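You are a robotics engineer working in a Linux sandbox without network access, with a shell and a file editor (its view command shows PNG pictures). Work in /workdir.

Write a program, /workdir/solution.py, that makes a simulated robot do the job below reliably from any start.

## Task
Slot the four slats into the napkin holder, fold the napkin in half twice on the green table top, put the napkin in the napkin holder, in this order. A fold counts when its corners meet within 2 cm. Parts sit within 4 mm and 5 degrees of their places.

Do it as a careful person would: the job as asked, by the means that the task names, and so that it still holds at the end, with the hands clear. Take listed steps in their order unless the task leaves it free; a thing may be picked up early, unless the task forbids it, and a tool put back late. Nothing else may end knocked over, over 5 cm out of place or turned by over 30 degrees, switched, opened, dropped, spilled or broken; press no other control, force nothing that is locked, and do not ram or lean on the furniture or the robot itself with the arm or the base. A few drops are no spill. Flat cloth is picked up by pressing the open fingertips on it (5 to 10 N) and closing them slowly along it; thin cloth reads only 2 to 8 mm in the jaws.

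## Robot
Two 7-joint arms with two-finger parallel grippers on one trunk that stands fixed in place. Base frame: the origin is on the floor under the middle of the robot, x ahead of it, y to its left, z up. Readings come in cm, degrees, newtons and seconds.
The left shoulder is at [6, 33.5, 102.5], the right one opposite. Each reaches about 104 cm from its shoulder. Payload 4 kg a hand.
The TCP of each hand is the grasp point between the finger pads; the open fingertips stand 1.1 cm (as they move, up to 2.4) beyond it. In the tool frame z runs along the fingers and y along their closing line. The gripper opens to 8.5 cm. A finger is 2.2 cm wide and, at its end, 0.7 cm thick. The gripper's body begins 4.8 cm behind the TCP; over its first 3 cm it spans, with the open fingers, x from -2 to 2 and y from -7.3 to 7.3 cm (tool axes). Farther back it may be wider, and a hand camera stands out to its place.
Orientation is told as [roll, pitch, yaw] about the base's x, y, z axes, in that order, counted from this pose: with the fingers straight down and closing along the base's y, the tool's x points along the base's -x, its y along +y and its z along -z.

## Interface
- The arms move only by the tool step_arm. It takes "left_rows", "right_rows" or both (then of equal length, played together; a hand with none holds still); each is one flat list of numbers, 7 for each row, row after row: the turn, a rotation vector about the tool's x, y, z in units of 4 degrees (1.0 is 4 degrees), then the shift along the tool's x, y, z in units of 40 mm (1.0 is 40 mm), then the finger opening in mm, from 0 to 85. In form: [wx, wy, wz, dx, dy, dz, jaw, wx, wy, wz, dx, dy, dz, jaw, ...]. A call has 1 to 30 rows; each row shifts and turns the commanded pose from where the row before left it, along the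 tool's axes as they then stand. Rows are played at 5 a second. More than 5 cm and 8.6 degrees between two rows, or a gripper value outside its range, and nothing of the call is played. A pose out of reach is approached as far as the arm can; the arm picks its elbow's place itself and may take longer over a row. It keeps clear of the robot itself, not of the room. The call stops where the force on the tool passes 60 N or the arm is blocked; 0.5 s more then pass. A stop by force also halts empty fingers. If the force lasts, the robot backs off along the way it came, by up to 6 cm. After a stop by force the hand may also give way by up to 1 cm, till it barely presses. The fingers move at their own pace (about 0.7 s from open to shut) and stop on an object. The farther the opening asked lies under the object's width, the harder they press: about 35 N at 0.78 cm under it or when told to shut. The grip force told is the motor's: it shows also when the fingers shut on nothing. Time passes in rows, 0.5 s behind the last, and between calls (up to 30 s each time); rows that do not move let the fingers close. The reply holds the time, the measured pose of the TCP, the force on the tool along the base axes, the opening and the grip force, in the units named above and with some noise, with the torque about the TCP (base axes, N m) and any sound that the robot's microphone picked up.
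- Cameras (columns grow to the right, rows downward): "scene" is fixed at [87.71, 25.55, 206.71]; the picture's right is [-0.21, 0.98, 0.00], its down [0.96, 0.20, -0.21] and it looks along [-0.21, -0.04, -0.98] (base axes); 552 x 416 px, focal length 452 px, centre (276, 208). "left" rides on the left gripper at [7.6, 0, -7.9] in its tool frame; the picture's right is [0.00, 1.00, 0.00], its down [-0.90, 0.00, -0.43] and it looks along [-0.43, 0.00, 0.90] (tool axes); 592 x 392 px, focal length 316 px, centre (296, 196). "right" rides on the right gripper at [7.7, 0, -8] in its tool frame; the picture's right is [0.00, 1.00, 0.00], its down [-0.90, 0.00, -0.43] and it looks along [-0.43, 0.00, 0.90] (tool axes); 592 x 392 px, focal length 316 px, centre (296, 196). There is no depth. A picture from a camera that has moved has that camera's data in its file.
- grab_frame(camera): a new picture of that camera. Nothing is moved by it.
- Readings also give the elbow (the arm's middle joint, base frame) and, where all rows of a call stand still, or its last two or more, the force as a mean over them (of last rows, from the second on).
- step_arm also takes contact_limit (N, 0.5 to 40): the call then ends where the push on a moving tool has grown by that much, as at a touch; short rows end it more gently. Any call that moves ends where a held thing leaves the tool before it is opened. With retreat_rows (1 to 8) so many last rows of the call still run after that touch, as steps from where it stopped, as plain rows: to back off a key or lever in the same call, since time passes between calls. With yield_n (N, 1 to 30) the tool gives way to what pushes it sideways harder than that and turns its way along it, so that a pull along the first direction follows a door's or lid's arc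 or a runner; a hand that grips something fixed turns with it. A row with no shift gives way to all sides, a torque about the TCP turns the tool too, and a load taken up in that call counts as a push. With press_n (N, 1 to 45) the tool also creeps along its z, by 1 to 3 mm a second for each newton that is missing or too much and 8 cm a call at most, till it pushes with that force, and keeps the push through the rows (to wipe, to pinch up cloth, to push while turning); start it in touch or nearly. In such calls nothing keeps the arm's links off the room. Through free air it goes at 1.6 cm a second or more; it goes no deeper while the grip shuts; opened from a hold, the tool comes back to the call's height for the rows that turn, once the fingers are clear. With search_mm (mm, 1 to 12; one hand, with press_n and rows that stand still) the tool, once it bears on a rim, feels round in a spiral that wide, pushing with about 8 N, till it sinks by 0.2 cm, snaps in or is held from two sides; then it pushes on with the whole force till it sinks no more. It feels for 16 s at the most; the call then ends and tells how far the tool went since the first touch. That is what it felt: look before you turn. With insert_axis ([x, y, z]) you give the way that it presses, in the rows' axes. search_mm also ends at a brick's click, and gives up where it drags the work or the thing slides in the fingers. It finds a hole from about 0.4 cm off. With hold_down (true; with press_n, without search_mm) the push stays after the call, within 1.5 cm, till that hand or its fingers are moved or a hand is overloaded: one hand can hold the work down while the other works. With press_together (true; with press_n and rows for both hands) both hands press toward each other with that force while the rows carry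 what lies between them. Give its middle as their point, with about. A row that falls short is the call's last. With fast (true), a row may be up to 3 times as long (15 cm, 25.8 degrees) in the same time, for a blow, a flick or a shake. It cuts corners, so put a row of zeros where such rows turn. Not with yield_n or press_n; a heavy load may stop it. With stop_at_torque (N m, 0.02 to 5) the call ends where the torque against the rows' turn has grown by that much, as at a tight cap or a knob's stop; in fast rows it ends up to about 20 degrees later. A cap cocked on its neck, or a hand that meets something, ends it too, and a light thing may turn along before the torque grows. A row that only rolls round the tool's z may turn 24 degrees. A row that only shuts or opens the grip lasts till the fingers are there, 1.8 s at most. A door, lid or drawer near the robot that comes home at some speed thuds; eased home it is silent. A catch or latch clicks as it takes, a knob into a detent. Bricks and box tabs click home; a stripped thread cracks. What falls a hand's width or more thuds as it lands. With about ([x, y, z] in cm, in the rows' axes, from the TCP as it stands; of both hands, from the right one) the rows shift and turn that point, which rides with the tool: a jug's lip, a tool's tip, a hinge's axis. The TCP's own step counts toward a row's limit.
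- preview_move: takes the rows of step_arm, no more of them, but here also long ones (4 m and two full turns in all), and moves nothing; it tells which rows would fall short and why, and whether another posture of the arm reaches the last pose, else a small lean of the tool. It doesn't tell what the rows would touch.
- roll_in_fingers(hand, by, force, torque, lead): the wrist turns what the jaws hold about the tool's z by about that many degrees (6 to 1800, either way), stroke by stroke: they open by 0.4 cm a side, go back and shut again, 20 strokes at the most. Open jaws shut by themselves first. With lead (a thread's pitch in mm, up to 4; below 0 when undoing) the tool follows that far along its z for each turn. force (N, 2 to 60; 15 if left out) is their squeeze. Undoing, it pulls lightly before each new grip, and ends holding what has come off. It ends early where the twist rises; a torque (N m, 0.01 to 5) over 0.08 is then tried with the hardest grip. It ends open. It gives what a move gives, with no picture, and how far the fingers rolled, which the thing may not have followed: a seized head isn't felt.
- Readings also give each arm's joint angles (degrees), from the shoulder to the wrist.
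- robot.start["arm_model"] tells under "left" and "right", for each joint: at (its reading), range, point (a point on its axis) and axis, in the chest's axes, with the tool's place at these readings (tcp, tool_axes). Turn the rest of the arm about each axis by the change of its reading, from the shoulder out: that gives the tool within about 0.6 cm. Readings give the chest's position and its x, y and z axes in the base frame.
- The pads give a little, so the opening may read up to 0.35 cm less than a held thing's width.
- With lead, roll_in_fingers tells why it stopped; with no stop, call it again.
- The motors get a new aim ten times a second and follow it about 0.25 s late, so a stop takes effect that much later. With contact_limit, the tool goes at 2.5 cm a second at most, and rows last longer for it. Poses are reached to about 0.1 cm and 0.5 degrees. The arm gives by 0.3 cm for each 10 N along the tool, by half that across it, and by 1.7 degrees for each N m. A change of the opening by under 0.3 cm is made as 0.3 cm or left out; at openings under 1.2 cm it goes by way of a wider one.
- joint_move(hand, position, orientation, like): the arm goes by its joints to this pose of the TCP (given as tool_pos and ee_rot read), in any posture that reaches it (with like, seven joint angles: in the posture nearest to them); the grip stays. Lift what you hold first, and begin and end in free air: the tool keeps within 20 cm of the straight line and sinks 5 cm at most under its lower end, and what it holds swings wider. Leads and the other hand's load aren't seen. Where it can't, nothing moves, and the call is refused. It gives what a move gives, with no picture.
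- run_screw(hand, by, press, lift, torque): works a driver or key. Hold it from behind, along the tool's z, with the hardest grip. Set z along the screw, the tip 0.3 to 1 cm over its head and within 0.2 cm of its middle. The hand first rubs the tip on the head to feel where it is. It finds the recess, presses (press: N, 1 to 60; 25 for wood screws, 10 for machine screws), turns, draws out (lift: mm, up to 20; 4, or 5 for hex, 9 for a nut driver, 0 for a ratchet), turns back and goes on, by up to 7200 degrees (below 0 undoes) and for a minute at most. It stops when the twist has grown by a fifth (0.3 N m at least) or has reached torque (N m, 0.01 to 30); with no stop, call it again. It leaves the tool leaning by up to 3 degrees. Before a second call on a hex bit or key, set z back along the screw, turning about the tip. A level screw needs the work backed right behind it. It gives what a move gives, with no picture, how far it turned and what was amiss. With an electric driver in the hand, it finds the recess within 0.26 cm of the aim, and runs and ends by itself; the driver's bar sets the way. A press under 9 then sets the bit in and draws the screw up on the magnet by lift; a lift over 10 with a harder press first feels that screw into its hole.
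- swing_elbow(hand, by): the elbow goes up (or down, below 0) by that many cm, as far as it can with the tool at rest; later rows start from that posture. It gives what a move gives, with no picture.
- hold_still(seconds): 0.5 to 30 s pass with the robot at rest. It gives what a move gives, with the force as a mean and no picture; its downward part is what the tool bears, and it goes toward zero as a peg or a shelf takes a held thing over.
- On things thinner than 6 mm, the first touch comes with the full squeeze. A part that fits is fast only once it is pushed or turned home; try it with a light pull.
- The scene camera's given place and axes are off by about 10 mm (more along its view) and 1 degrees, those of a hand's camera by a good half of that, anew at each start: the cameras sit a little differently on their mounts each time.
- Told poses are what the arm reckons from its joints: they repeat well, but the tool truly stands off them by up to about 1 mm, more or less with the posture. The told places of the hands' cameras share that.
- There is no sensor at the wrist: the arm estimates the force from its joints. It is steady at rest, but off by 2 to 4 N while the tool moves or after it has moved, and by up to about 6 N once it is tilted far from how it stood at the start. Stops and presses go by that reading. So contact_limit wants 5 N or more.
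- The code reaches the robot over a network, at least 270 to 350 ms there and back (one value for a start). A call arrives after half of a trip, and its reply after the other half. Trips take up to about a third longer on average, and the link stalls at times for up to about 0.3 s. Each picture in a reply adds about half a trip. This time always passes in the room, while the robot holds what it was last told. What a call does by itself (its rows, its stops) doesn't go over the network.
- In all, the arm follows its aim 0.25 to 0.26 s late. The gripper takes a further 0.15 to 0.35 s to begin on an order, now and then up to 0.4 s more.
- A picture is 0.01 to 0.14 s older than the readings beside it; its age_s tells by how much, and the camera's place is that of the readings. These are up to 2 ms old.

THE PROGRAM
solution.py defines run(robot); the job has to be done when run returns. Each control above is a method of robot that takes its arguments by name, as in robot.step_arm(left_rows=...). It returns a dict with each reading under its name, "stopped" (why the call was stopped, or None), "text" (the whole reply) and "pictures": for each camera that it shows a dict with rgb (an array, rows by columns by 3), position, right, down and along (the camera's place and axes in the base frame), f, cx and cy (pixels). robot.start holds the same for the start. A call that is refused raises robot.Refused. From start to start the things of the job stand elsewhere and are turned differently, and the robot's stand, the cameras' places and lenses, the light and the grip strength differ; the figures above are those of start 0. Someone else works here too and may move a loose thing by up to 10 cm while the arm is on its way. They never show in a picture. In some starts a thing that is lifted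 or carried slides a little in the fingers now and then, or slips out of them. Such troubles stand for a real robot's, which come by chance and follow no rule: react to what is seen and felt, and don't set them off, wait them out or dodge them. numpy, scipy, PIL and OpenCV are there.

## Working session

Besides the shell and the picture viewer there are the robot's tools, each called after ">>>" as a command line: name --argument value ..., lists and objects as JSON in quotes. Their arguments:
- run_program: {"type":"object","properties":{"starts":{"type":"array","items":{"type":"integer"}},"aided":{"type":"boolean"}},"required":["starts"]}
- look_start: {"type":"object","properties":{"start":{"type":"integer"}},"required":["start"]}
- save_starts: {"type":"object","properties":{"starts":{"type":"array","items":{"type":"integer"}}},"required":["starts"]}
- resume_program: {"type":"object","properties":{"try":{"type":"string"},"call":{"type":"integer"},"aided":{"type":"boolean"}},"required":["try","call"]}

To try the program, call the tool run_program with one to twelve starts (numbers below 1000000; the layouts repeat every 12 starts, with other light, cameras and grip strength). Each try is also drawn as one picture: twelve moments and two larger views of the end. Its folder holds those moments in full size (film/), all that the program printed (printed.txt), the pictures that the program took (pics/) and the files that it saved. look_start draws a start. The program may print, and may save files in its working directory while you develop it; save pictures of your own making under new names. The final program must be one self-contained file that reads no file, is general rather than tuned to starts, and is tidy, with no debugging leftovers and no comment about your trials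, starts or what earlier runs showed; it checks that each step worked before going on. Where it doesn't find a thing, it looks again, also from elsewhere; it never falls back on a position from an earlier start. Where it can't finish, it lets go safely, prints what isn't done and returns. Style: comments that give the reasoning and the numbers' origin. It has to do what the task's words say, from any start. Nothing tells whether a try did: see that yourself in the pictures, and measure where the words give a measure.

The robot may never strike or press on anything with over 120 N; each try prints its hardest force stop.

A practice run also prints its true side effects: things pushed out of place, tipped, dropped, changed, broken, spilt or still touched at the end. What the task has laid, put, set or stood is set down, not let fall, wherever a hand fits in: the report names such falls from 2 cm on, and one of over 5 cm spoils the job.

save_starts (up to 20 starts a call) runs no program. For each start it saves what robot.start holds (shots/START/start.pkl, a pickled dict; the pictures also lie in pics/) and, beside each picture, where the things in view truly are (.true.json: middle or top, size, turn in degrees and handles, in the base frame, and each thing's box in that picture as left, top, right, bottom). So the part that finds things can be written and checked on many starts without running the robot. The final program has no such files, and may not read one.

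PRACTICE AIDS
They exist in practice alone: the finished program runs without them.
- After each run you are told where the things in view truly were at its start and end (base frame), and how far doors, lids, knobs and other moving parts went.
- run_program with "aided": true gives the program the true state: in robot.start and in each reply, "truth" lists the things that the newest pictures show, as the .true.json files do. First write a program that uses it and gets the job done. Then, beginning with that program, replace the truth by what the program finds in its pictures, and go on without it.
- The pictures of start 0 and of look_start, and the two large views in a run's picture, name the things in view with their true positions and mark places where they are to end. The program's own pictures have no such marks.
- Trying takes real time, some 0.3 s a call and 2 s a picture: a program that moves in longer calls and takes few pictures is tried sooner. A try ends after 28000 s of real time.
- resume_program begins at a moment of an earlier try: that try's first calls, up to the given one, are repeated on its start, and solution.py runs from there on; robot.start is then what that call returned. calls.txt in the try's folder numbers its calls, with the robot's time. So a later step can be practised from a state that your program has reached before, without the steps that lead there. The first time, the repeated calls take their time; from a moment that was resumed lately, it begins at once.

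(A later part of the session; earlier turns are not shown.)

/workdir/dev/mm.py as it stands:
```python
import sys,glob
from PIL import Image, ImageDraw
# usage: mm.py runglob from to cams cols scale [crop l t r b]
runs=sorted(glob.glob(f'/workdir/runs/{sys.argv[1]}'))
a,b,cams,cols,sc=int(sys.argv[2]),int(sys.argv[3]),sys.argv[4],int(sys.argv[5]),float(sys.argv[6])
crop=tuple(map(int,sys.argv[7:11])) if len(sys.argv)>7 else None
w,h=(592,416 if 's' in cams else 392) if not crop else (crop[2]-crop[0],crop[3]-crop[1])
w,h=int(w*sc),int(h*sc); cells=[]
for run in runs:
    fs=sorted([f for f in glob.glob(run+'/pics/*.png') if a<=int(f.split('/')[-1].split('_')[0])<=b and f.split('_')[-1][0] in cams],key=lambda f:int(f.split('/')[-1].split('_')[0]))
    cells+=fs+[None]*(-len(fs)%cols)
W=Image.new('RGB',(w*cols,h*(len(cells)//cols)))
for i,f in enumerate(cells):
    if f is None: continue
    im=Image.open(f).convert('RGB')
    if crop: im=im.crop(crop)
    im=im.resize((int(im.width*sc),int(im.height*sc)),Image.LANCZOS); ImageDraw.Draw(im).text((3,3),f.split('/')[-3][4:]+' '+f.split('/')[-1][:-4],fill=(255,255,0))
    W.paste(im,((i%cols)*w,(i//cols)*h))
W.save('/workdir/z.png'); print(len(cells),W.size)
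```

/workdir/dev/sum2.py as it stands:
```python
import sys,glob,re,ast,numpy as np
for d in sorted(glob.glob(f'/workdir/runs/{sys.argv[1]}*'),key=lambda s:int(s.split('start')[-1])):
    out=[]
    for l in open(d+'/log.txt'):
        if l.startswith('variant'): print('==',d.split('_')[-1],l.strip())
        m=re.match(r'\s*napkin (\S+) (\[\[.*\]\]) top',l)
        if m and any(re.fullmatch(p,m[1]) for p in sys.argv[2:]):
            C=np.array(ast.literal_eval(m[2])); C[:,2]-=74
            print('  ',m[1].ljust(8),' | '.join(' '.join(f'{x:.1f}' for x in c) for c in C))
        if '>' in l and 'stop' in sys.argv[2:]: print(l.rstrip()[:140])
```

>>> run_program --starts '[0,1,2,3,4,5,7,9]' --aided true

```text
start 0: the program ran to its end; ended at 111 s after 53 calls; force stops 0; side effects: none; picture: runs/015_start0/film.png
truly, at the start (base frame, cm): napkin holder middle [66.6, -10.3, 76.1], turned -163.0 degrees; side slat middle [60.1, 56.7, 76.6], turned -126.0 degrees; side slat middle [62.8, 54.7, 76.6], turned -126.0 degrees; side slat middle [65.6, 52.7, 76.6], turned -126.0 degrees; side slat middle [68.3, 50.7, 76.6], turned -126.0 degrees; napkin middle [67.0, 25.1, 74.0], its own corners [[51.0, 42.4, 74.1], [50.0, 10.1, 74.1], [82.2, 8.5, 74.1], [83.2, 40.8, 74.1]], 100% lying open; green table top top [79.8, 25.0, 74.0], turned -90.0 degrees; napkin holder top [66.6, -10.3, 75.0], turned -163.0 degrees; slotted block middle [64.2, 53.7, 74.9], turned -126.0 degrees
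truly, at the end (base frame, cm): napkin holder middle [66.6, -10.3, 76.1], turned -163.0 degrees; side slat middle [60.1, 56.2, 76.6], turned -124.0 degrees; side slat middle [62.9, 54.3, 76.6], turned -124.0 degrees; side slat middle [65.3, 51.8, 76.6], turned -124.0 degrees; side slat middle [68.5, 50.4, 76.6], turned -124.0 degrees; napkin middle [57.6, 13.8, 74.4], its own corners [[48.5, 9.1, 74.6], [48.1, 10.2, 74.1], [48.2, 10.0, 74.0], [49.2, 8.4, 74.2]], 26% lying open; green table top top [79.8, 25.0, 74.0], turned -90.0 degrees; napkin holder top [66.6, -10.3, 75.0], turned -163.0 degrees; slotted block middle [64.3, 53.3, 74.9], turned -124.0 degrees

start 1: the program crashed; ended at 58 s after 25 calls; force stops 0; side effects: nh napkin on the floor; picture: runs/015_start1/film.png
truly, at the start (base frame, cm): napkin holder middle [68.3, -7.4, 76.1], turned 18.0 degrees; side slat middle [57.0, 60.3, 76.6], turned -104.0 degrees; side slat middle [60.3, 59.5, 76.6], turned -104.0 degrees; side slat middle [63.6, 58.7, 76.6], turned -104.0 degrees; side slat middle [66.9, 57.9, 76.6], turned -104.0 degrees; napkin middle [74.6, 28.8, 74.0], its own corners [[58.4, 45.9, 74.1], [57.7, 13.6, 74.1], [90.0, 12.3, 74.1], [90.6, 44.6, 74.1]], 100% lying open; green table top top [79.8, 30.0, 74.0], turned -90.0 degrees; napkin holder top [68.3, -7.4, 75.0], turned 18.0 degrees; slotted block middle [62.0, 59.1, 74.9], turned -104.0 degrees
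truly, at the end (base frame, cm): napkin holder middle [68.3, -7.4, 76.1], turned 18.0 degrees; side slat middle [57.0, 60.3, 76.6], turned -104.0 degrees; side slat middle [60.3, 59.5, 76.6], turned -104.0 degrees; side slat middle [63.6, 58.7, 76.6], turned -104.0 degrees; side slat middle [66.9, 57.9, 76.6], turned -104.0 degrees; napkin middle [54.5, 21.8, 0.8], its own corners [[47.9, 29.4, 0.1], [49.4, 6.1, 0.1], [51.5, 5.6, 0.1], [51.4, 30.7, 0.1]], 43% lying open; green table top top [79.8, 30.0, 74.0], turned -90.0 degrees; napkin holder top [68.3, -7.4, 75.0], turned 18.0 degrees; slotted block middle [62.0, 59.1, 74.9], turned -104.0 degrees
Traceback (most recent call last):
  File "solution.py", line 301, in run
    pl=sweep(b,'left',a+X*13.6-Y*3.3,-Y,0,4.6,12)
  File "solution.py", line 243, in sweep
    g=np.array([*(pin-u*W/2)[:2],74.0]); R=upright(b,h,g,head,W)
                                           ~~~~~~~^^^^^^^^^^^^^^
  File "solution.py", line 193, in upright
    if min(b.margin(h,*tip_pose(g+UP*z,R,W)) for z in (0,3))>.4: return R
       ~~~^^^^^^^^^^^^^^^^^^^^^^^^^^^^^^^^^^^^^^^^^^^^^^^^^^
  File "solution.py", line 193, in <genexpr>
    if min(b.margin(h,*tip_pose(g+UP*z,R,W)) for z in (0,3))>.4: return R
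           ~~~~~~~~^^^^^^^^^^^^^^^^^^^^^^^^^
  File "solution.py", line 94, in margin
    stretch, bend, twist, roll, _ = self.posture(hand, place, axes)
                                    ~~~~~~~~~~~~^^^^^^^^^^^^^^^^^^^
  File "solution.py", line 84, in posture
    slope = math.asin(span[2] / stretch) - math.acos(min(1.0, cosine))
                                           ~~~~~~~~~^^^^^^^^^^^^^^^^^^
ValueError: math domain error

start 2: the program ran to its end; ended at 104 s after 47 calls; force stops 0; side effects: none; picture: runs/015_start2/film.png
truly, at the start (base frame, cm): napkin holder middle [67.8, -7.4, 76.1], turned 89.0 degrees; side slat middle [63.6, 58.1, 76.6], turned -122.0 degrees; side slat middle [66.5, 56.3, 76.6], turned -122.0 degrees; side slat middle [69.4, 54.5, 76.6], turned -122.0 degrees; side slat middle [72.3, 52.7, 76.6], turned -122.0 degrees; napkin middle [76.3, 25.7, 74.0], its own corners [[60.6, 43.4, 74.1], [58.9, 11.1, 74.1], [91.1, 8.8, 74.1], [92.9, 41.1, 74.1]], 100% lying open; green table top top [79.8, 25.0, 74.0], turned -90.0 degrees; napkin holder top [67.8, -7.4, 75.0], turned 89.0 degrees; slotted block middle [68.0, 55.4, 74.9], turned -122.0 degrees
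truly, at the end (base frame, cm): napkin holder middle [67.8, -7.4, 76.1], turned 89.0 degrees; side slat middle [63.6, 58.1, 76.6], turned -122.0 degrees; side slat middle [66.5, 56.3, 76.6], turned -122.0 degrees; side slat middle [69.4, 54.5, 76.6], turned -122.0 degrees; side slat middle [72.3, 52.7, 76.6], turned -122.0 degrees; napkin middle [58.6, 19.0, 74.8], its own corners [[64.5, 22.3, 76.7], [46.8, 12.7, 73.3], [46.5, 12.6, 73.0], [64.7, 26.3, 74.1]], 32% lying open; green table top top [79.8, 25.0, 74.0], turned -90.0 degrees; napkin holder top [67.8, -7.4, 75.0], turned 89.0 degrees; slotted block middle [68.0, 55.4, 74.9], turned -122.0 degrees

start 3: the program ran to its end; ended at 87 s after 42 calls; force stops 0; side effects: nh napkin on the floor; picture: runs/015_start3/film.png
truly, at the start (base frame, cm): napkin holder middle [73.1, -8.2, 76.1], turned 153.0 degrees; side slat middle [64.3, 61.3, 76.6], turned -123.0 degrees; side slat middle [67.1, 59.5, 76.6], turned -123.0 degrees; side slat middle [70.0, 57.6, 76.6], turned -123.0 degrees; side slat middle [72.9, 55.8, 76.6], turned -123.0 degrees; napkin middle [70.3, 25.0, 74.0], its own corners [[53.8, 41.9, 74.1], [53.6, 9.5, 74.1], [85.9, 8.7, 74.1], [86.1, 41.0, 74.1]], 100% lying open; green table top top [79.8, 25.0, 74.0], turned -90.0 degrees; napkin holder top [73.1, -8.2, 75.0], turned 153.0 degrees
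truly, at the end (base frame, cm): napkin holder middle [73.1, -8.2, 76.1], turned 153.0 degrees; side slat middle [64.3, 61.3, 76.6], turned -123.0 degrees; side slat middle [67.1, 59.5, 76.6], turned -123.0 degrees; side slat middle [70.0, 57.6, 76.6], turned -123.0 degrees; side slat middle [72.9, 55.8, 76.6], turned -123.0 degrees; napkin middle [43.9, 37.8, 1.7], its own corners [[39.9, 47.2, 0.5], [43.5, 33.6, 0.1], [53.7, 39.6, 0.1], [43.5, 46.1, 1.9]], 31% lying open; green table top top [79.8, 25.0, 74.0], turned -90.0 degrees; napkin holder top [73.1, -8.2, 75.0], turned 153.0 degrees; slotted block middle [68.6, 58.6, 74.9], turned -123.0 degrees

start 4: the program crashed; ended at 58 s after 25 calls; force stops 0; side effects: nh napkin on the floor; picture: runs/015_start4/film.png
truly, at the start (base frame, cm): napkin holder middle [71.3, -13.0, 76.1], turned -146.0 degrees; side slat middle [58.3, 53.5, 76.6], turned -100.0 degrees; side slat middle [61.7, 52.9, 76.6], turned -100.0 degrees; side slat middle [65.0, 52.3, 76.6], turned -100.0 degrees; side slat middle [68.4, 51.7, 76.6], turned -100.0 degrees; napkin middle [74.4, 24.7, 74.0], its own corners [[56.8, 40.4, 74.1], [58.9, 8.2, 74.1], [91.1, 9.6, 74.1], [89.1, 41.8, 74.1]], 100% lying open; green table top top [79.8, 25.0, 74.0], turned -90.0 degrees; napkin holder top [71.3, -13.0, 75.0], turned -146.0 degrees; slotted block middle [63.3, 52.6, 74.9], turned -100.0 degrees
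truly, at the end (base frame, cm): napkin holder middle [71.3, -13.0, 76.1], turned -146.0 degrees; side slat middle [58.3, 53.5, 76.6], turned -100.0 degrees; side slat middle [61.7, 52.9, 76.6], turned -100.0 degrees; side slat middle [65.0, 52.3, 76.6], turned -100.0 degrees; side slat middle [68.4, 51.7, 76.6], turned -100.0 degrees; napkin middle [51.7, 24.4, 1.1], its own corners [[45.4, 35.0, 0.1], [47.5, 9.1, 0.1], [48.3, 9.8, 0.2], [48.6, 37.0, 0.1]], 36% lying open; green table top top [79.8, 25.0, 74.0], turned -90.0 degrees; napkin holder top [71.3, -13.0, 75.0], turned -146.0 degrees; slotted block middle [63.3, 52.6, 74.9], turned -100.0 degrees
Traceback (most recent call last):
  File "solution.py", line 301, in run
    pl=sweep(b,'left',a+X*13.6-Y*3.3,-Y,0,4.6,12)
  File "solution.py", line 243, in sweep
    g=np.array([*(pin-u*W/2)[:2],74.0]); R=upright(b,h,g,head,W)
                                           ~~~~~~~^^^^^^^^^^^^^^
  File "solution.py", line 193, in upright
    if min(b.margin(h,*tip_pose(g+UP*z,R,W)) for z in (0,3))>.4: return R
       ~~~^^^^^^^^^^^^^^^^^^^^^^^^^^^^^^^^^^^^^^^^^^^^^^^^^^
  File "solution.py", line 193, in <genexpr>
    if min(b.margin(h,*tip_pose(g+UP*z,R,W)) for z in (0,3))>.4: return R
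           ~~~~~~~~^^^^^^^^^^^^^^^^^^^^^^^^^
  File "solution.py", line 94, in margin
    stretch, bend, twist, roll, _ = self.posture(hand, place, axes)
                                    ~~~~~~~~~~~~^^^^^^^^^^^^^^^^^^^
  File "solution.py", line 84, in posture
    slope = math.asin(span[2] / stretch) - math.acos(min(1.0, cosine))
                                           ~~~~~~~~~^^^^^^^^^^^^^^^^^^
ValueError: math domain error

start 5: the program ran to its end; ended at 110 s after 53 calls; force stops 0; side effects: none; picture: runs/015_start5/film.png
truly, at the start (base frame, cm): napkin holder middle [64.1, -9.2, 76.1], turned 2.0 degrees; side slat middle [57.2, 52.8, 76.6], turned -73.0 degrees; side slat middle [60.4, 53.8, 76.6], turned -73.0 degrees; side slat middle [63.7, 54.8, 76.6], turned -73.0 degrees; side slat middle [66.9, 55.8, 76.6], turned -73.0 degrees; napkin middle [70.3, 24.9, 74.0], its own corners [[53.8, 41.9, 74.1], [53.6, 9.5, 74.1], [85.9, 8.6, 74.1], [86.2, 41.0, 74.1]], 100% lying open; green table top top [79.8, 25.0, 74.0], turned -90.0 degrees; napkin holder top [64.1, -9.2, 75.0], turned 2.0 degrees; slotted block middle [62.1, 54.3, 74.9], turned -73.0 degrees
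truly, at the end (base frame, cm): napkin holder middle [64.1, -9.2, 76.1], turned 2.0 degrees; side slat middle [56.4, 54.8, 77.4], turned -72.0 degrees; side slat middle [60.4, 55.0, 76.6], turned -77.0 degrees; side slat middle [63.7, 55.8, 76.6], turned -77.0 degrees; side slat middle [67.0, 56.6, 76.6], turned -77.0 degrees; napkin middle [63.3, 15.3, 74.6], its own corners [[55.3, 8.0, 75.2], [54.1, 11.4, 74.1], [54.6, 10.7, 74.1], [56.6, 7.8, 74.4]], 27% lying open; green table top top [79.8, 25.0, 74.0], turned -90.0 degrees; napkin holder top [64.1, -9.2, 75.0], turned 2.0 degrees; slotted block middle [62.0, 55.5, 74.9], turned -77.0 degrees

start 7: the program ran to its end; ended at 79 s after 42 calls; force stops 1, the hardest at 69 N; side effects: nh napkin on the floor; pressed on the robot itself with the arm or base; picture: runs/015_start7/film.png
truly, at the start (base frame, cm): napkin holder middle [74.6, -11.8, 76.1], turned 75.0 degrees; side slat middle [63.4, 54.5, 76.6], turned -97.0 degrees; side slat middle [66.8, 54.1, 76.6], turned -97.0 degrees; side slat middle [70.2, 53.7, 76.6], turned -97.0 degrees; side slat middle [73.6, 53.3, 76.6], turned -97.0 degrees; napkin middle [67.2, 26.1, 74.0], its own corners [[51.0, 43.2, 74.1], [50.3, 11.0, 74.1], [82.6, 9.6, 74.1], [83.3, 42.0, 74.1]], 100% lying open; green table top top [79.8, 25.0, 74.0], turned -90.0 degrees; napkin holder top [74.6, -11.8, 75.0], turned 75.0 degrees; slotted block middle [68.5, 53.9, 74.9], turned -97.0 degrees
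truly, at the end (base frame, cm): napkin holder middle [74.6, -11.8, 76.1], turned 75.0 degrees; side slat middle [63.4, 54.5, 76.6], turned -97.0 degrees; side slat middle [66.8, 54.1, 76.6], turned -97.0 degrees; side slat middle [70.2, 53.7, 76.6], turned -97.0 degrees; side slat middle [73.6, 53.3, 76.6], turned -97.0 degrees; green table top top [79.8, 25.0, 74.0], turned -90.0 degrees; napkin holder top [74.6, -11.8, 75.0], turned 75.0 degrees; slotted block middle [68.5, 53.9, 74.9], turned -97.0 degrees

start 9: the program ran to its end; ended at 129 s after 61 calls; force stops 0; side effects: none; picture: runs/015_start9/film.png
truly, at the start (base frame, cm): napkin holder middle [72.5, -11.8, 76.1], turned -162.0 degrees; side slat middle [57.8, 57.2, 76.6], turned -74.0 degrees; side slat middle [61.1, 58.1, 76.6], turned -74.0 degrees; side slat middle [64.4, 59.1, 76.6], turned -74.0 degrees; side slat middle [67.6, 60.0, 76.6], turned -74.0 degrees; napkin middle [70.3, 25.0, 74.0], its own corners [[53.8, 41.9, 74.1], [53.6, 9.5, 74.1], [85.9, 8.7, 74.1], [86.1, 41.0, 74.1]], 100% lying open; green table top top [79.8, 25.0, 74.0], turned -90.0 degrees; napkin holder top [72.5, -11.8, 75.0], turned -162.0 degrees; slotted block middle [62.7, 58.6, 74.9], turned -74.0 degrees
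truly, at the end (base frame, cm): napkin holder middle [72.5, -11.8, 76.1], turned -162.0 degrees; side slat middle [57.8, 57.2, 76.6], turned -74.0 degrees; side slat middle [61.1, 58.1, 76.6], turned -74.0 degrees; side slat middle [64.4, 59.1, 76.6], turned -74.0 degrees; side slat middle [67.6, 60.0, 76.6], turned -74.0 degrees; napkin middle [69.1, -12.8, 75.7], its own corners [[67.5, -23.7, 75.7], [64.2, -21.7, 75.1], [63.9, -21.5, 75.1], [67.3, -23.0, 75.7]], 25% lying open; green table top top [79.8, 25.0, 74.0], turned -90.0 degrees; napkin holder top [72.5, -11.8, 75.0], turned -162.0 degrees; blue cased muffin middle [72.3, -61.5, 77.1], turned -176.0 degrees; green cased muffin middle [56.3, -61.5, 77.1], turned 12.0 degrees
```

```bash
cd /workdir && python3 dev/sum2.py 015 rim f1got f1half f1 f1rim f2got f2 f2in f3got f3 stop
```

```text
== start0 variant 0 0 6 1
   rim      47.8 42.2 -0.8 | 47.7 10.0 -0.6 | 79.9 9.3 0.1 | 79.9 41.7 0.1
   f1got    48.7 42.1 2.8 | 48.6 10.3 3.0 | 79.5 9.6 0.1 | 79.0 42.0 0.1
   f1half   71.9 42.4 14.4 | 71.7 11.0 14.6 | 53.4 9.9 0.1 | 53.7 42.2 0.1
   f1       53.1 42.2 0.1 | 53.0 10.1 0.2 | 53.1 9.8 0.1 | 54.0 42.1 0.1
   f1rim    47.9 42.0 -1.6 | 47.8 10.0 -0.6 | 48.0 9.8 -0.7 | 48.5 41.9 -1.0
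   f2got    48.8 42.8 1.9 | 47.9 10.6 -0.6 | 48.0 10.3 -0.6 | 49.2 42.4 1.4
   f2       47.0 7.5 0.7 | 47.1 8.4 -1.6 | 47.2 8.2 -1.7 | 47.9 7.1 0.3
   f2in     48.5 9.1 0.6 | 48.1 10.2 0.1 | 48.2 10.0 0.0 | 49.2 8.4 0.2
== start1 variant 1 1 6 0
   rim      47.8 45.8 -0.8 | 47.8 13.5 -0.5 | 80.0 13.0 0.1 | 79.9 45.4 0.1
   f1got    48.7 45.7 2.8 | 48.7 14.0 2.9 | 79.5 13.1 0.1 | 79.3 45.4 0.1
   f1half   65.5 42.6 15.3 | 65.2 11.3 15.4 | 49.4 10.2 -4.7 | 48.9 42.3 -4.6
   f1       49.3 34.2 -43.1 | 48.6 8.1 -24.3 | 49.5 8.6 -23.7 | 49.7 35.5 -40.8
== start2 variant 2 0 12 1
   rim      47.9 43.2 -0.8 | 47.9 10.9 -0.5 | 80.1 10.4 0.1 | 79.9 42.8 0.1
   f1got    48.7 43.0 2.8 | 48.6 11.4 2.8 | 79.5 10.4 0.1 | 79.4 42.7 0.1
   f1half   72.0 42.4 14.5 | 71.8 11.1 14.4 | 53.2 10.1 0.1 | 53.7 42.4 0.1
   f1       53.2 42.4 0.1 | 53.1 10.2 0.2 | 52.8 10.0 0.1 | 53.9 42.4 0.1
   f1rim    47.8 42.3 -1.2 | 47.9 10.2 -0.3 | 47.7 10.0 -0.8 | 48.5 42.2 -1.1
   f2got    51.3 44.0 0.2 | 48.2 11.8 -0.2 | 48.0 11.6 -0.6 | 51.2 43.6 0.1
   f2       64.5 22.3 2.7 | 46.8 12.7 -0.7 | 46.5 12.6 -1.0 | 64.7 26.3 0.1
== start3 variant 3 2 6 0
   rim      48.0 41.9 -0.6 | 47.7 9.5 -0.5 | 79.9 8.7 0.1 | 80.1 41.1 0.1
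   f1got    49.9 41.0 0.8 | 48.5 10.2 3.1 | 79.3 9.5 0.1 | 78.6 41.9 0.1
   f1half   66.5 42.0 13.6 | 65.2 11.1 15.6 | 49.4 10.2 -4.7 | 48.8 42.2 -4.5
   f1       48.9 41.9 -5.0 | 48.5 10.7 -4.8 | 49.6 10.2 -6.3 | 49.1 42.0 -6.1
   f2got    49.8 43.7 -3.0 | 48.6 12.0 -5.0 | 49.7 11.4 -6.3 | 49.6 43.3 -3.4
     > 75.1 stopped in row 20 (right hand): the held thing left the tool; the commanded pose is now the measured one
     > 79.8 right hand out of reach, approached as far as the arm can: row 10 (row 10: joint 4 at its end (1 is at the shoulder); short by 0
     > 85.4 right hand out of reach, approached as far as the arm can: row 1 (row 1: joint 4 at its end (1 is at the shoulder); short by 0.6
   f2       39.9 47.2 -73.5 | 43.5 33.6 -73.9 | 53.7 39.6 -73.9 | 43.5 46.1 -72.1
== start4 variant 4 3 6 0
   rim      48.1 40.7 -0.9 | 47.7 8.5 -0.6 | 79.8 7.6 0.1 | 80.1 40.0 0.1
   f1got    49.8 41.0 1.1 | 48.4 9.5 3.2 | 79.1 8.4 0.1 | 78.8 40.8 0.1
   f1half   66.4 42.9 13.7 | 65.0 11.6 15.8 | 49.2 10.6 -6.3 | 48.9 42.5 -6.0
   f1       45.4 35.0 -73.9 | 47.5 9.1 -73.9 | 48.3 9.8 -73.8 | 48.6 37.0 -73.9
== start5 variant 5 0 3 1
   rim      47.8 41.8 -0.8 | 47.8 9.4 -0.5 | 80.1 8.9 0.1 | 80.0 41.2 0.1
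   f1got    48.9 42.4 2.3 | 48.5 10.0 2.9 | 79.4 9.3 0.1 | 79.1 41.6 0.1
   f1half   72.1 43.3 13.9 | 71.7 11.2 14.6 | 53.8 10.4 0.1 | 54.3 42.7 0.1
   f1       53.8 42.9 0.1 | 53.2 10.9 0.1 | 53.8 10.3 0.1 | 54.5 42.7 0.1
   f1rim    47.6 42.0 -1.7 | 51.3 10.4 0.1 | 52.0 10.0 0.1 | 48.0 42.0 -1.0
   f2got    49.1 43.0 1.6 | 51.3 10.9 0.1 | 52.0 10.4 0.1 | 49.4 42.5 1.3
   f2       52.4 8.2 1.2 | 51.3 10.0 0.1 | 51.8 9.5 0.1 | 53.7 7.9 0.3
   f2in     55.3 8.0 1.2 | 54.1 11.4 0.1 | 54.6 10.7 0.1 | 56.6 7.8 0.4
== start7 variant 7 1 6 0
   rim      47.8 43.0 -0.8 | 47.8 10.9 -0.5 | 80.0 10.3 0.1 | 79.9 42.6 0.1
   f1got    49.2 43.5 1.6 | 48.5 11.6 3.0 | 79.3 10.7 0.1 | 79.1 43.1 0.1
   f1half   65.9 43.2 14.2 | 65.1 11.4 15.5 | 49.4 10.5 -4.7 | 48.9 42.5 -4.6
   f1       47.8 34.0 -71.8 | 50.7 6.2 -73.9 | 52.0 5.7 -73.9 | 50.7 32.7 -73.9
     > 59.5 left hand out of reach, approached as far as the arm can: row 13 (row 13: the arm would meet the other arm; short by 2.4 cm and 
     > 59.5 stopped in row 13 (right hand): the force on the tool passed its limit at 69 N (the readings are from after the stop) (hand on t
     > 62.8 left hand out of reach, approached as far as the arm can: row 12 (row 12: the arm would meet the other arm; short by 0.4 cm and 
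     > 66.6 left hand out of reach, approached as far as the arm can: row 1 (row 1: the arm would meet the robot's body; short by 0.1 cm and
     > 69.3 right hand out of reach, approached as far as the arm can: row 1 (row 1: the arm would meet the other arm; short by 2.0 cm and 3
     > 69.3 the right forearm leant on something, up to 343 N
     > 69.3 hardest press of base, trunk or arm so far: 298 N
     > 69.3 stopped in row 2 (right hand): the arm was blocked (hand on the other arm); the commanded pose is now the measured one
     > 71.0 right hand out of reach, approached as far as the arm can: row 1 (row 1: the arm would meet the robot's body; short by 2.0 cm an
     > 71.0 the right forearm leant on something, up to 93 N
     > 71.0 hardest press of base, trunk or arm so far: 298 N
     > 71.0 stopped in row 2 (right hand): the arm was blocked (forearm on the robot's body); the commanded pose is now the measured one
   f2got    47.8 33.9 -73.9 | 50.7 6.2 -73.9 | 52.0 5.7 -73.9 | 50.7 32.7 -73.9
     > 72.4 right hand out of reach, approached as far as the arm can: row 1 (row 1: the arm would meet the robot's body; short by 2.1 cm an
     > 72.4 hardest press of base, trunk or arm so far: 298 N
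     > 72.4 stopped in row 1 (right hand): the arm was blocked (hand on the other arm); the commanded pose is now the measured one
     > 74.5 right hand out of reach, approached as far as the arm can: row 1 (row 1: the arm would meet the robot's body; short by 1.4 cm an
     > 74.5 the right forearm leant on something, up to 31 N
     > 74.5 hardest press of base, trunk or arm so far: 298 N
     > 77.2 the right forearm leant on something, up to 216 N
     > 77.2 hardest press of base, trunk or arm so far: 298 N
     > 77.2 stopped in row 4 (right hand): the arm was blocked (hand on the other arm); the commanded pose is now the measured one
     > 78.1 hardest press of base, trunk or arm so far: 298 N
     > 78.1 stopped in row 1 (right hand): the arm was blocked (hand on the other arm); the commanded pose is now the measured one
   f2       47.8 33.9 -73.9 | 50.7 6.2 -73.9 | 52.0 5.7 -73.9 | 50.7 32.7 -73.9
== start9 variant 9 0 20 0
   rim      47.9 41.8 -0.8 | 47.7 9.5 -0.5 | 80.0 8.8 0.1 | 80.0 41.2 0.1
   f1got    49.4 40.7 0.7 | 48.6 10.1 2.9 | 79.3 9.5 0.1 | 78.7 41.8 0.1
   f1half   72.6 41.5 12.2 | 71.7 11.3 14.6 | 53.6 10.1 0.1 | 54.2 42.4 0.1
   f1       54.2 42.3 0.1 | 53.1 10.8 0.2 | 53.4 10.0 0.1 | 54.4 42.3 0.1
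   f1rim    48.4 41.9 -1.9 | 47.6 10.7 -0.6 | 48.0 10.0 -0.7 | 48.4 42.2 -1.4
   f2got    49.7 43.6 0.6 | 48.0 12.0 -0.5 | 48.4 11.3 -0.5 | 49.4 43.2 0.9
   f2       47.9 6.9 0.2 | 47.2 8.8 -2.5 | 47.7 8.5 -2.7 | 49.4 7.6 2.1
   f3got    49.4 6.8 3.3 | 49.0 9.3 -0.4 | 49.1 9.2 -0.4 | 49.0 7.4 4.0
   f3       67.5 -23.7 1.7 | 64.2 -21.7 1.1 | 63.9 -21.5 1.1 | 67.3 -23.0 1.7
```

```bash
cd /workdir && python3 dev/mm.py '015_start[29]' 38 64 lr 4 0.68; python3 dev/sum2.py 015_start[0259] f1down f2half f2down f3hang f3down; grep closed runs/015_start[0259]/log.txt | cut -c1-200
```

```text
16 (1608, 1064)
== start0 variant 0 0 6 1
   f1down   54.7 42.2 3.2 | 54.3 10.2 3.3 | 53.1 9.8 0.1 | 54.0 42.1 0.1
   f2half   51.2 20.2 12.6 | 47.7 8.1 -1.6 | 47.8 7.9 -1.6 | 51.4 20.4 12.1
   f2down   48.5 7.6 2.5 | 46.9 8.4 -0.5 | 47.1 8.1 -0.7 | 48.8 7.5 2.1
== start2 variant 2 0 12 1
   f1down   54.7 42.3 3.1 | 54.2 10.6 3.1 | 52.8 10.0 0.1 | 53.9 42.4 0.1
   f2half   63.1 27.4 2.8 | 47.4 12.3 -0.3 | 47.1 12.2 -0.6 | 62.9 31.7 0.1
   f2down   64.3 22.1 2.8 | 46.9 12.7 -0.6 | 46.6 12.6 -0.9 | 64.0 26.2 0.1
== start5 variant 5 0 3 1
   f1down   55.5 43.3 2.6 | 54.7 10.9 3.2 | 53.8 10.3 0.1 | 54.5 42.7 0.1
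   f2half   54.2 20.4 12.2 | 51.7 9.6 0.1 | 52.3 9.2 0.1 | 54.2 20.6 11.9
   f2down   53.8 8.9 2.0 | 51.4 10.1 0.1 | 51.9 9.6 0.1 | 54.1 8.9 1.7
== start9 variant 9 0 20 0
   f1down   56.0 41.1 1.0 | 54.5 10.6 3.1 | 53.5 10.0 0.1 | 54.3 42.3 0.2
   f2half   52.4 20.9 11.8 | 47.7 9.2 -1.7 | 47.9 8.6 -1.5 | 51.9 21.0 12.3
   f2down   50.2 8.8 2.7 | 47.7 8.9 -2.7 | 48.1 8.6 -2.8 | 49.8 8.8 2.9
   f3hang   56.0 6.4 22.8 | 55.4 9.4 18.7 | 56.0 9.4 18.5 | 55.9 6.9 23.6
   f3down   70.5 -22.5 4.2 | 68.3 -20.3 1.1 | 68.5 -20.3 1.1 | 70.2 -22.0 5.0
runs/015_start0/log.txt:closed t 18.5 | l [48.71, 41.05, 76.68] [85.6, 32.1, -15.8] F[0.4, -2.3, 0.3] w0.15 g34.4 | r [48.87, 11.63, 76.59] [90.2, 32.9, -0.1] F[0.7, -0.4, 0.7] w0.15 g35.0
runs/015_start0/log.txt:closed t 70.1 | l [61.66, 38.9, 76.59] [0.1, 0.7, 0.3] F[0.7, 0.7, 11.4] w0.73 g9.3
runs/015_start0/log.txt:closed t 76.5 | r [48.24, 39.64, 76.4] [-81.7, 43.1, 21.8] F[-1.1, -1.9, 0.3] w0.2 g35.4
runs/015_start2/log.txt:closed t 21.5 | l [48.72, 42.01, 76.71] [85.6, 32.4, -15.8] F[0.7, -0.5, 1.8] w0.16 g40.7 | r [48.84, 12.49, 76.6] [89.9, 33.1, 0.4] F[-0.3, -0.7, 0.7] w0.16 g41.3
runs/015_start2/log.txt:closed t 74.2 | l [61.73, 39.07, 76.52] [0.3, 0.7, 0.3] F[-0.6, 1.8, 12.0] w0.16 g41.5
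runs/015_start2/log.txt:closed t 80.0 | r [48.2, 39.85, 76.49] [-81.1, 42.9, 22.3] F[2.2, -0.3, -1.1] w0.0 g32.9
runs/015_start5/log.txt:closed t 19.4 | l [48.66, 40.63, 76.7] [85.3, 32.5, -15.8] F[1.6, 1.1, 0.1] w0.2 g8.0 | r [48.78, 11.03, 76.54] [90.0, 32.8, 0.2] F[1.8, -1.3, 2.2] w0.15 g36.8
runs/015_start5/log.txt:closed t 70.5 | l [61.23, 38.9, 76.56] [0.3, 0.5, 0.2] F[0.6, 3.0, 12.2] w0.64 g9.4
runs/015_start5/log.txt:closed t 76.2 | r [48.26, 39.65, 76.4] [-81.6, 43.2, 22.1] F[1.1, -0.2, 0.1] w0.2 g37.0
runs/015_start9/log.txt:closed t 20.0 | l [48.58, 40.64, 76.7] [85.7, 32.3, -15.7] F[-0.2, -0.7, -0.3] w0.2 g12.6 | r [48.81, 11.12, 76.5] [90.2, 33.3, 0.0] F[3.1, -0.4, -1.1] w0.17 g39.6
runs/015_start9/log.txt:closed t 71.0 | l [61.6, 39.03, 76.62] [0.2, 0.6, 0.3] F[-0.4, 4.2, 12.1] w0.2 g39.3
runs/015_start9/log.txt:closed t 76.7 | r [48.25, 39.58, 76.37] [-81.4, 43.1, 22.1] F[1.3, -1.4, -0.2] w0.2 g39.9
runs/015_start9/log.txt:closed t 108.8 | l [48.9, 22.78, 77.03] [83.1, 28.3, -26.3] F[-0.9, -0.8, 0.4] w0.28 g40.2 | r [49.0, 10.32, 76.93] [90.1, 30.4, 0.4] F[2.7, 0.8, 1.8] w0.48 g24.9
```

View /workdir/z.png

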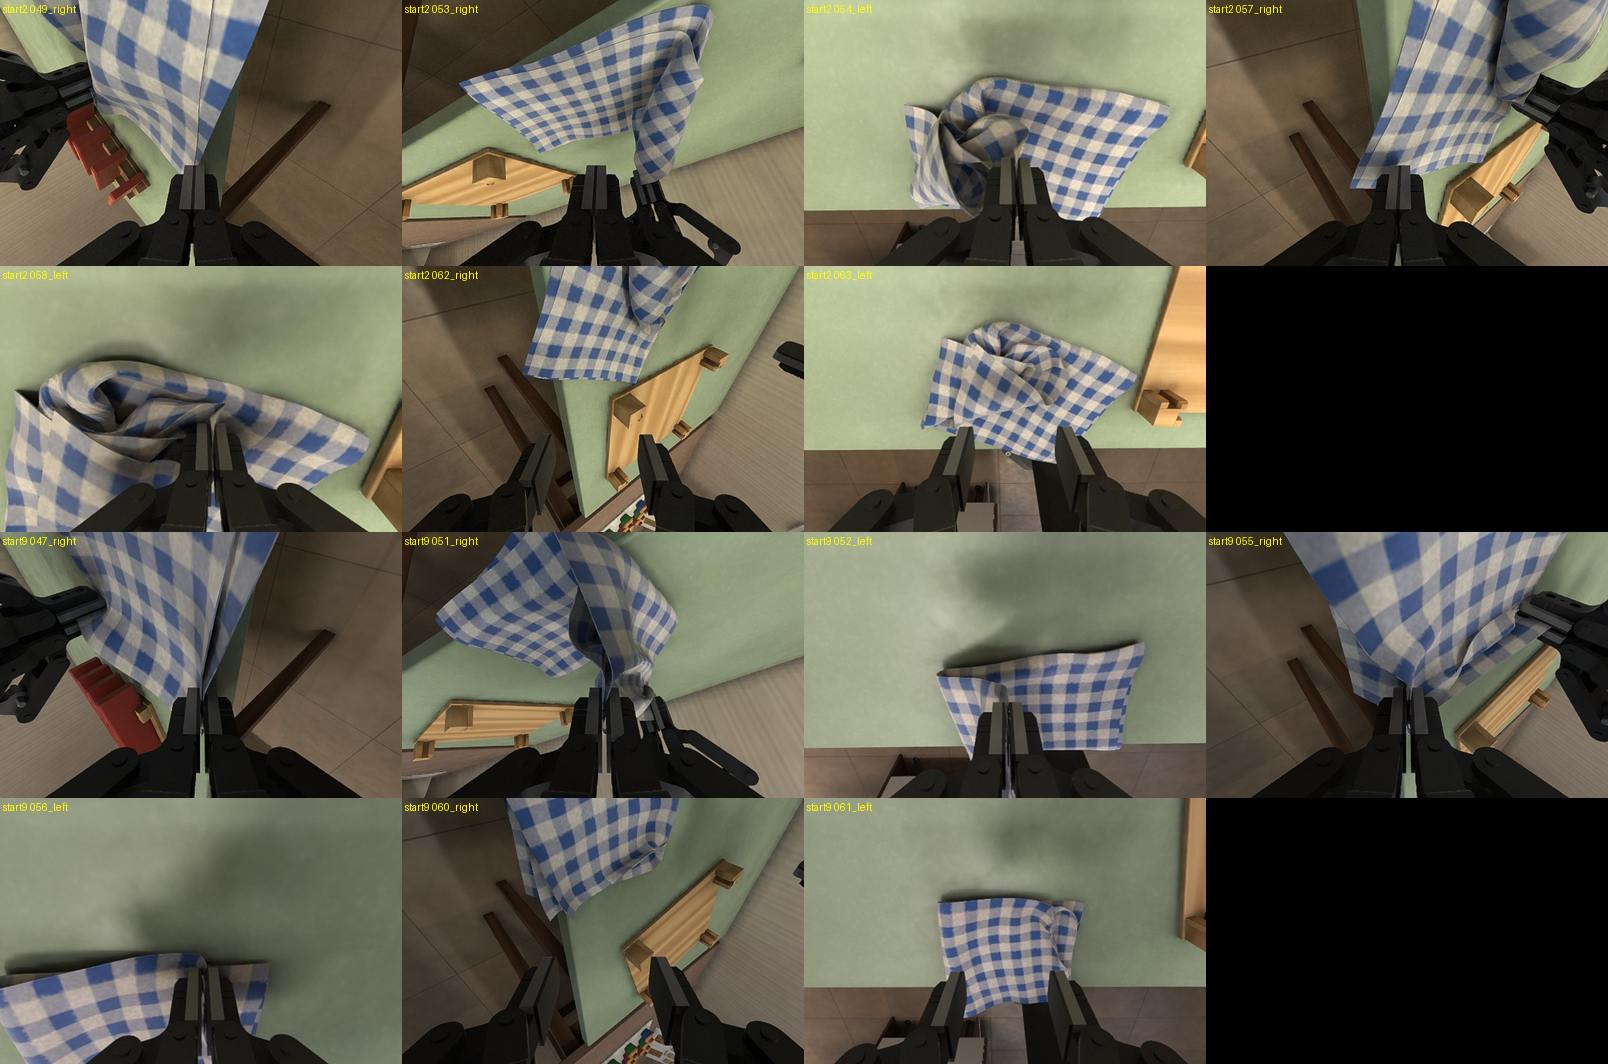

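```bash
cd /workdir; ls; ls dev; wc -l dev/*.py; cat dev/m1.py
```

```text
dev
m_hand.png
m_scene.png
pics
runs
shots
solution.py
start0
z.png
base0.py
base1.py
c3.py
c4.py
cloth1.py
cloth2.py
dbg.py
e10.py
e11.py
e12.py
e13.py
e14.py
e15.py
e9.py
m1.py
mm.py
mock.py
mont.py
reach.py
sum.sh
sum2.py
   33 dev/base0.py
   85 dev/base1.py
   33 dev/c3.py
   50 dev/c4.py
   24 dev/cloth1.py
   32 dev/cloth2.py
   23 dev/dbg.py
   58 dev/e10.py
   72 dev/e11.py
  103 dev/e12.py
   94 dev/e13.py
   32 dev/e14.py
  115 dev/e15.py
   62 dev/e9.py
  148 dev/m1.py
   19 dev/mm.py
   34 dev/mock.py
   14 dev/mont.py
   20 dev/reach.py
   10 dev/sum2.py
 1061 total
import math

import cv2
import numpy as np
from scipy.spatial.transform import Rotation as Rot

HANDS = ("left", "right")
UPPER_ARM, FOREARM, HAND_LENGTH = 42.08, 31.43, 30.95
FINGERS_DOWN = np.diag([1.0, -1.0, -1.0])


def unit(azimuth):
    a = math.radians(azimuth)
    return np.array([math.cos(a), math.sin(a), 0.0])


def azimuth_of(v):
    return math.degrees(math.atan2(v[1], v[0]))


def wrap(angle, period=360.0):
    return (angle + period / 2) % period - period / 2


def turn_z(angle):
    c, s = math.cos(math.radians(angle)), math.sin(math.radians(angle))
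    return np.array([[c, -s, 0.0], [s, c, 0.0], [0.0, 0.0, 1.0]])


def turn_by(rotvec):
    return cv2.Rodrigues(np.radians(np.array(rotvec, float)))[0]


def rotvec_of(matrix):
    return Rot.from_matrix(matrix).as_rotvec(degrees=True)


def aim(heading, tilt=0.0):
    return turn_z(heading) @ turn_by([0.0, -tilt, 0.0]) @ FINGERS_DOWN


def split_axes(axes):
    d = axes[:, 2]
    lean = d[:2] / max(np.hypot(*d[:2]), 1e-9) * math.degrees(math.acos(np.clip(-d[2], -1, 1)))
    return np.r_[azimuth_of((turn_by([lean[1], -lean[0], 0]).T @ axes)[:, 0]), lean]


def join_axes(angles):
    return turn_by([angles[2], -angles[1], 0]) @ turn_z(angles[0]) @ FINGERS_DOWN


def tip_reach(opening):
    return math.sqrt(5.75 ** 2 - (opening / 2 - 0.55) ** 2) - 3.3


def tip_offset(axes, opening=0.0):
    return axes @ [-1.1 * np.clip(axes[2, 0] / 0.1, -1, 1), 0.0, tip_reach(opening)]


class Arms:
    def __init__(self, robot):
        self.robot = robot
        self.reading = robot.start
        chest = np.array(robot.start["chest position"], float)
        self.shoulder = {h: chest + [6.0, s * 33.5, 0.0] for h, s in zip(HANDS, (1, -1))}
        self.jaw = {h: float(np.clip(robot.start[h + "_width"], 0, 8.5)) for h in HANDS}

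    def pose(self, hand):
        r = self.reading
        axes = Rot.from_euler("xyz", r[hand + "_ee_rot"], degrees=True).as_matrix() @ np.diag([-1.0, 1.0, -1.0])
        return np.array(r[hand + "_tool_pos"], float), axes

    def width(self, hand):
        return self.reading[hand + "_width"]

    def force(self, hand):
        return np.array(self.reading[hand + "_contact_force"], float)

    def posture(self, hand, place, axes):
        d = axes[:, 2]
        span = np.asarray(place, float) - HAND_LENGTH * d - self.shoulder[hand]
        stretch = np.linalg.norm(span)
        cosine = (stretch ** 2 + FOREARM ** 2 - UPPER_ARM ** 2) / (2 * stretch * FOREARM)
        slope = math.asin(span[2] / stretch) - math.acos(min(1.0, cosine))
        forearm = unit(azimuth_of(span)) * math.cos(slope) + [0, 0, math.sin(slope)]
        bend = math.degrees(math.acos(np.clip(forearm @ d, -1, 1)))
        outward = forearm - (forearm @ d) * d
        roll = math.degrees(math.atan2(-np.cross(d, outward) @ axes[:, 0], outward @ axes[:, 0]))
        across = unit(azimuth_of(span) + 90)
        twist = math.degrees(math.atan2(across @ d, np.cross(across, forearm) @ d))
        return stretch, bend, twist, roll, azimuth_of(span)

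    def margin(self, hand, place, axes):
        stretch, bend, twist, roll, _ = self.posture(hand, place, axes)
        return min(73.4 - stretch, stretch - 26, (116 - bend) / 3, (bend - 18) / 3, (135 - abs(twist)) / 8,
                   (170 - abs(roll)) / 5)

    def _angles(self, hand, place, axes):
        angles = split_axes(axes)
        *_, roll, azimuth = self.posture(hand, place, axes)
        angles[0] = azimuth + roll + wrap(angles[0] - azimuth - roll)
        return angles

    def rows(self, ways, step=4.0, turn=8.0):
        state, out = {}, {h: [] for h in ways}
        for h in ways:
            place, axes = self.pose(h)
            state[h] = [place, axes, self._angles(h, place, axes), self.jaw[h]]
        for k in range(max(len(w) for w in ways.values())):
            goals, count = {}, 1
            for h, way in ways.items():
                place, axes, angles, jaw = state[h]
                point = way[min(k, len(way) - 1)]
                goal = np.asarray(point[0], float), self._angles(h, point[0], point[1])
                goals[h] = goal + (point[2] if len(point) > 2 else jaw,)
                change = goal[1] - angles
                count = max(count, math.ceil(np.linalg.norm(goal[0] - place) / step - 0.02),
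                            math.ceil((abs(change[0]) + np.hypot(*change[1:])) / turn - 0.02))
            for h, (goal, goal_angles, jaw) in goals.items():
                place, axes, angles, _ = state[h]
                for i in range(1, count + 1):
                    ahead = join_axes(angles + (goal_angles - angles) * i / count)
                    shift = axes.T @ (goal - place) / count
                    out[h].append([*rotvec_of(axes.T @ ahead) / 4, *shift / 4, jaw * 10])
                    axes = ahead
                state[h] = [goal, axes, goal_angles, jaw]
        return out

    def play(self, rows, **options):
        total = len(next(iter(rows.values())))
        for first in range(0, total, 30):
            part = {h: r[first:first + 30] for h, r in rows.items()}
            self.reading = self.robot.step_arm(
                **{h + "_rows": [float(x) for row in r for x in row] for h, r in part.items()}, **options)
            for h, r in part.items():
                self.jaw[h] = r[-1][6] / 10
            if self.reading["stopped"] or "out of reach" in self.reading["text"]:
                return False
        return True

    def follow(self, ways, step=4.0, **options):
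        return self.play(self.rows(ways, step), **options)

    def move(self, hand, *way, step=4.0, **options):
        return self.follow({hand: way}, step, **options)

    def grip(self, hands, *openings, **options):
        return self.play({h: [[0.0] * 6 + [w * 10] for w in openings] for h in hands}, **options)
```

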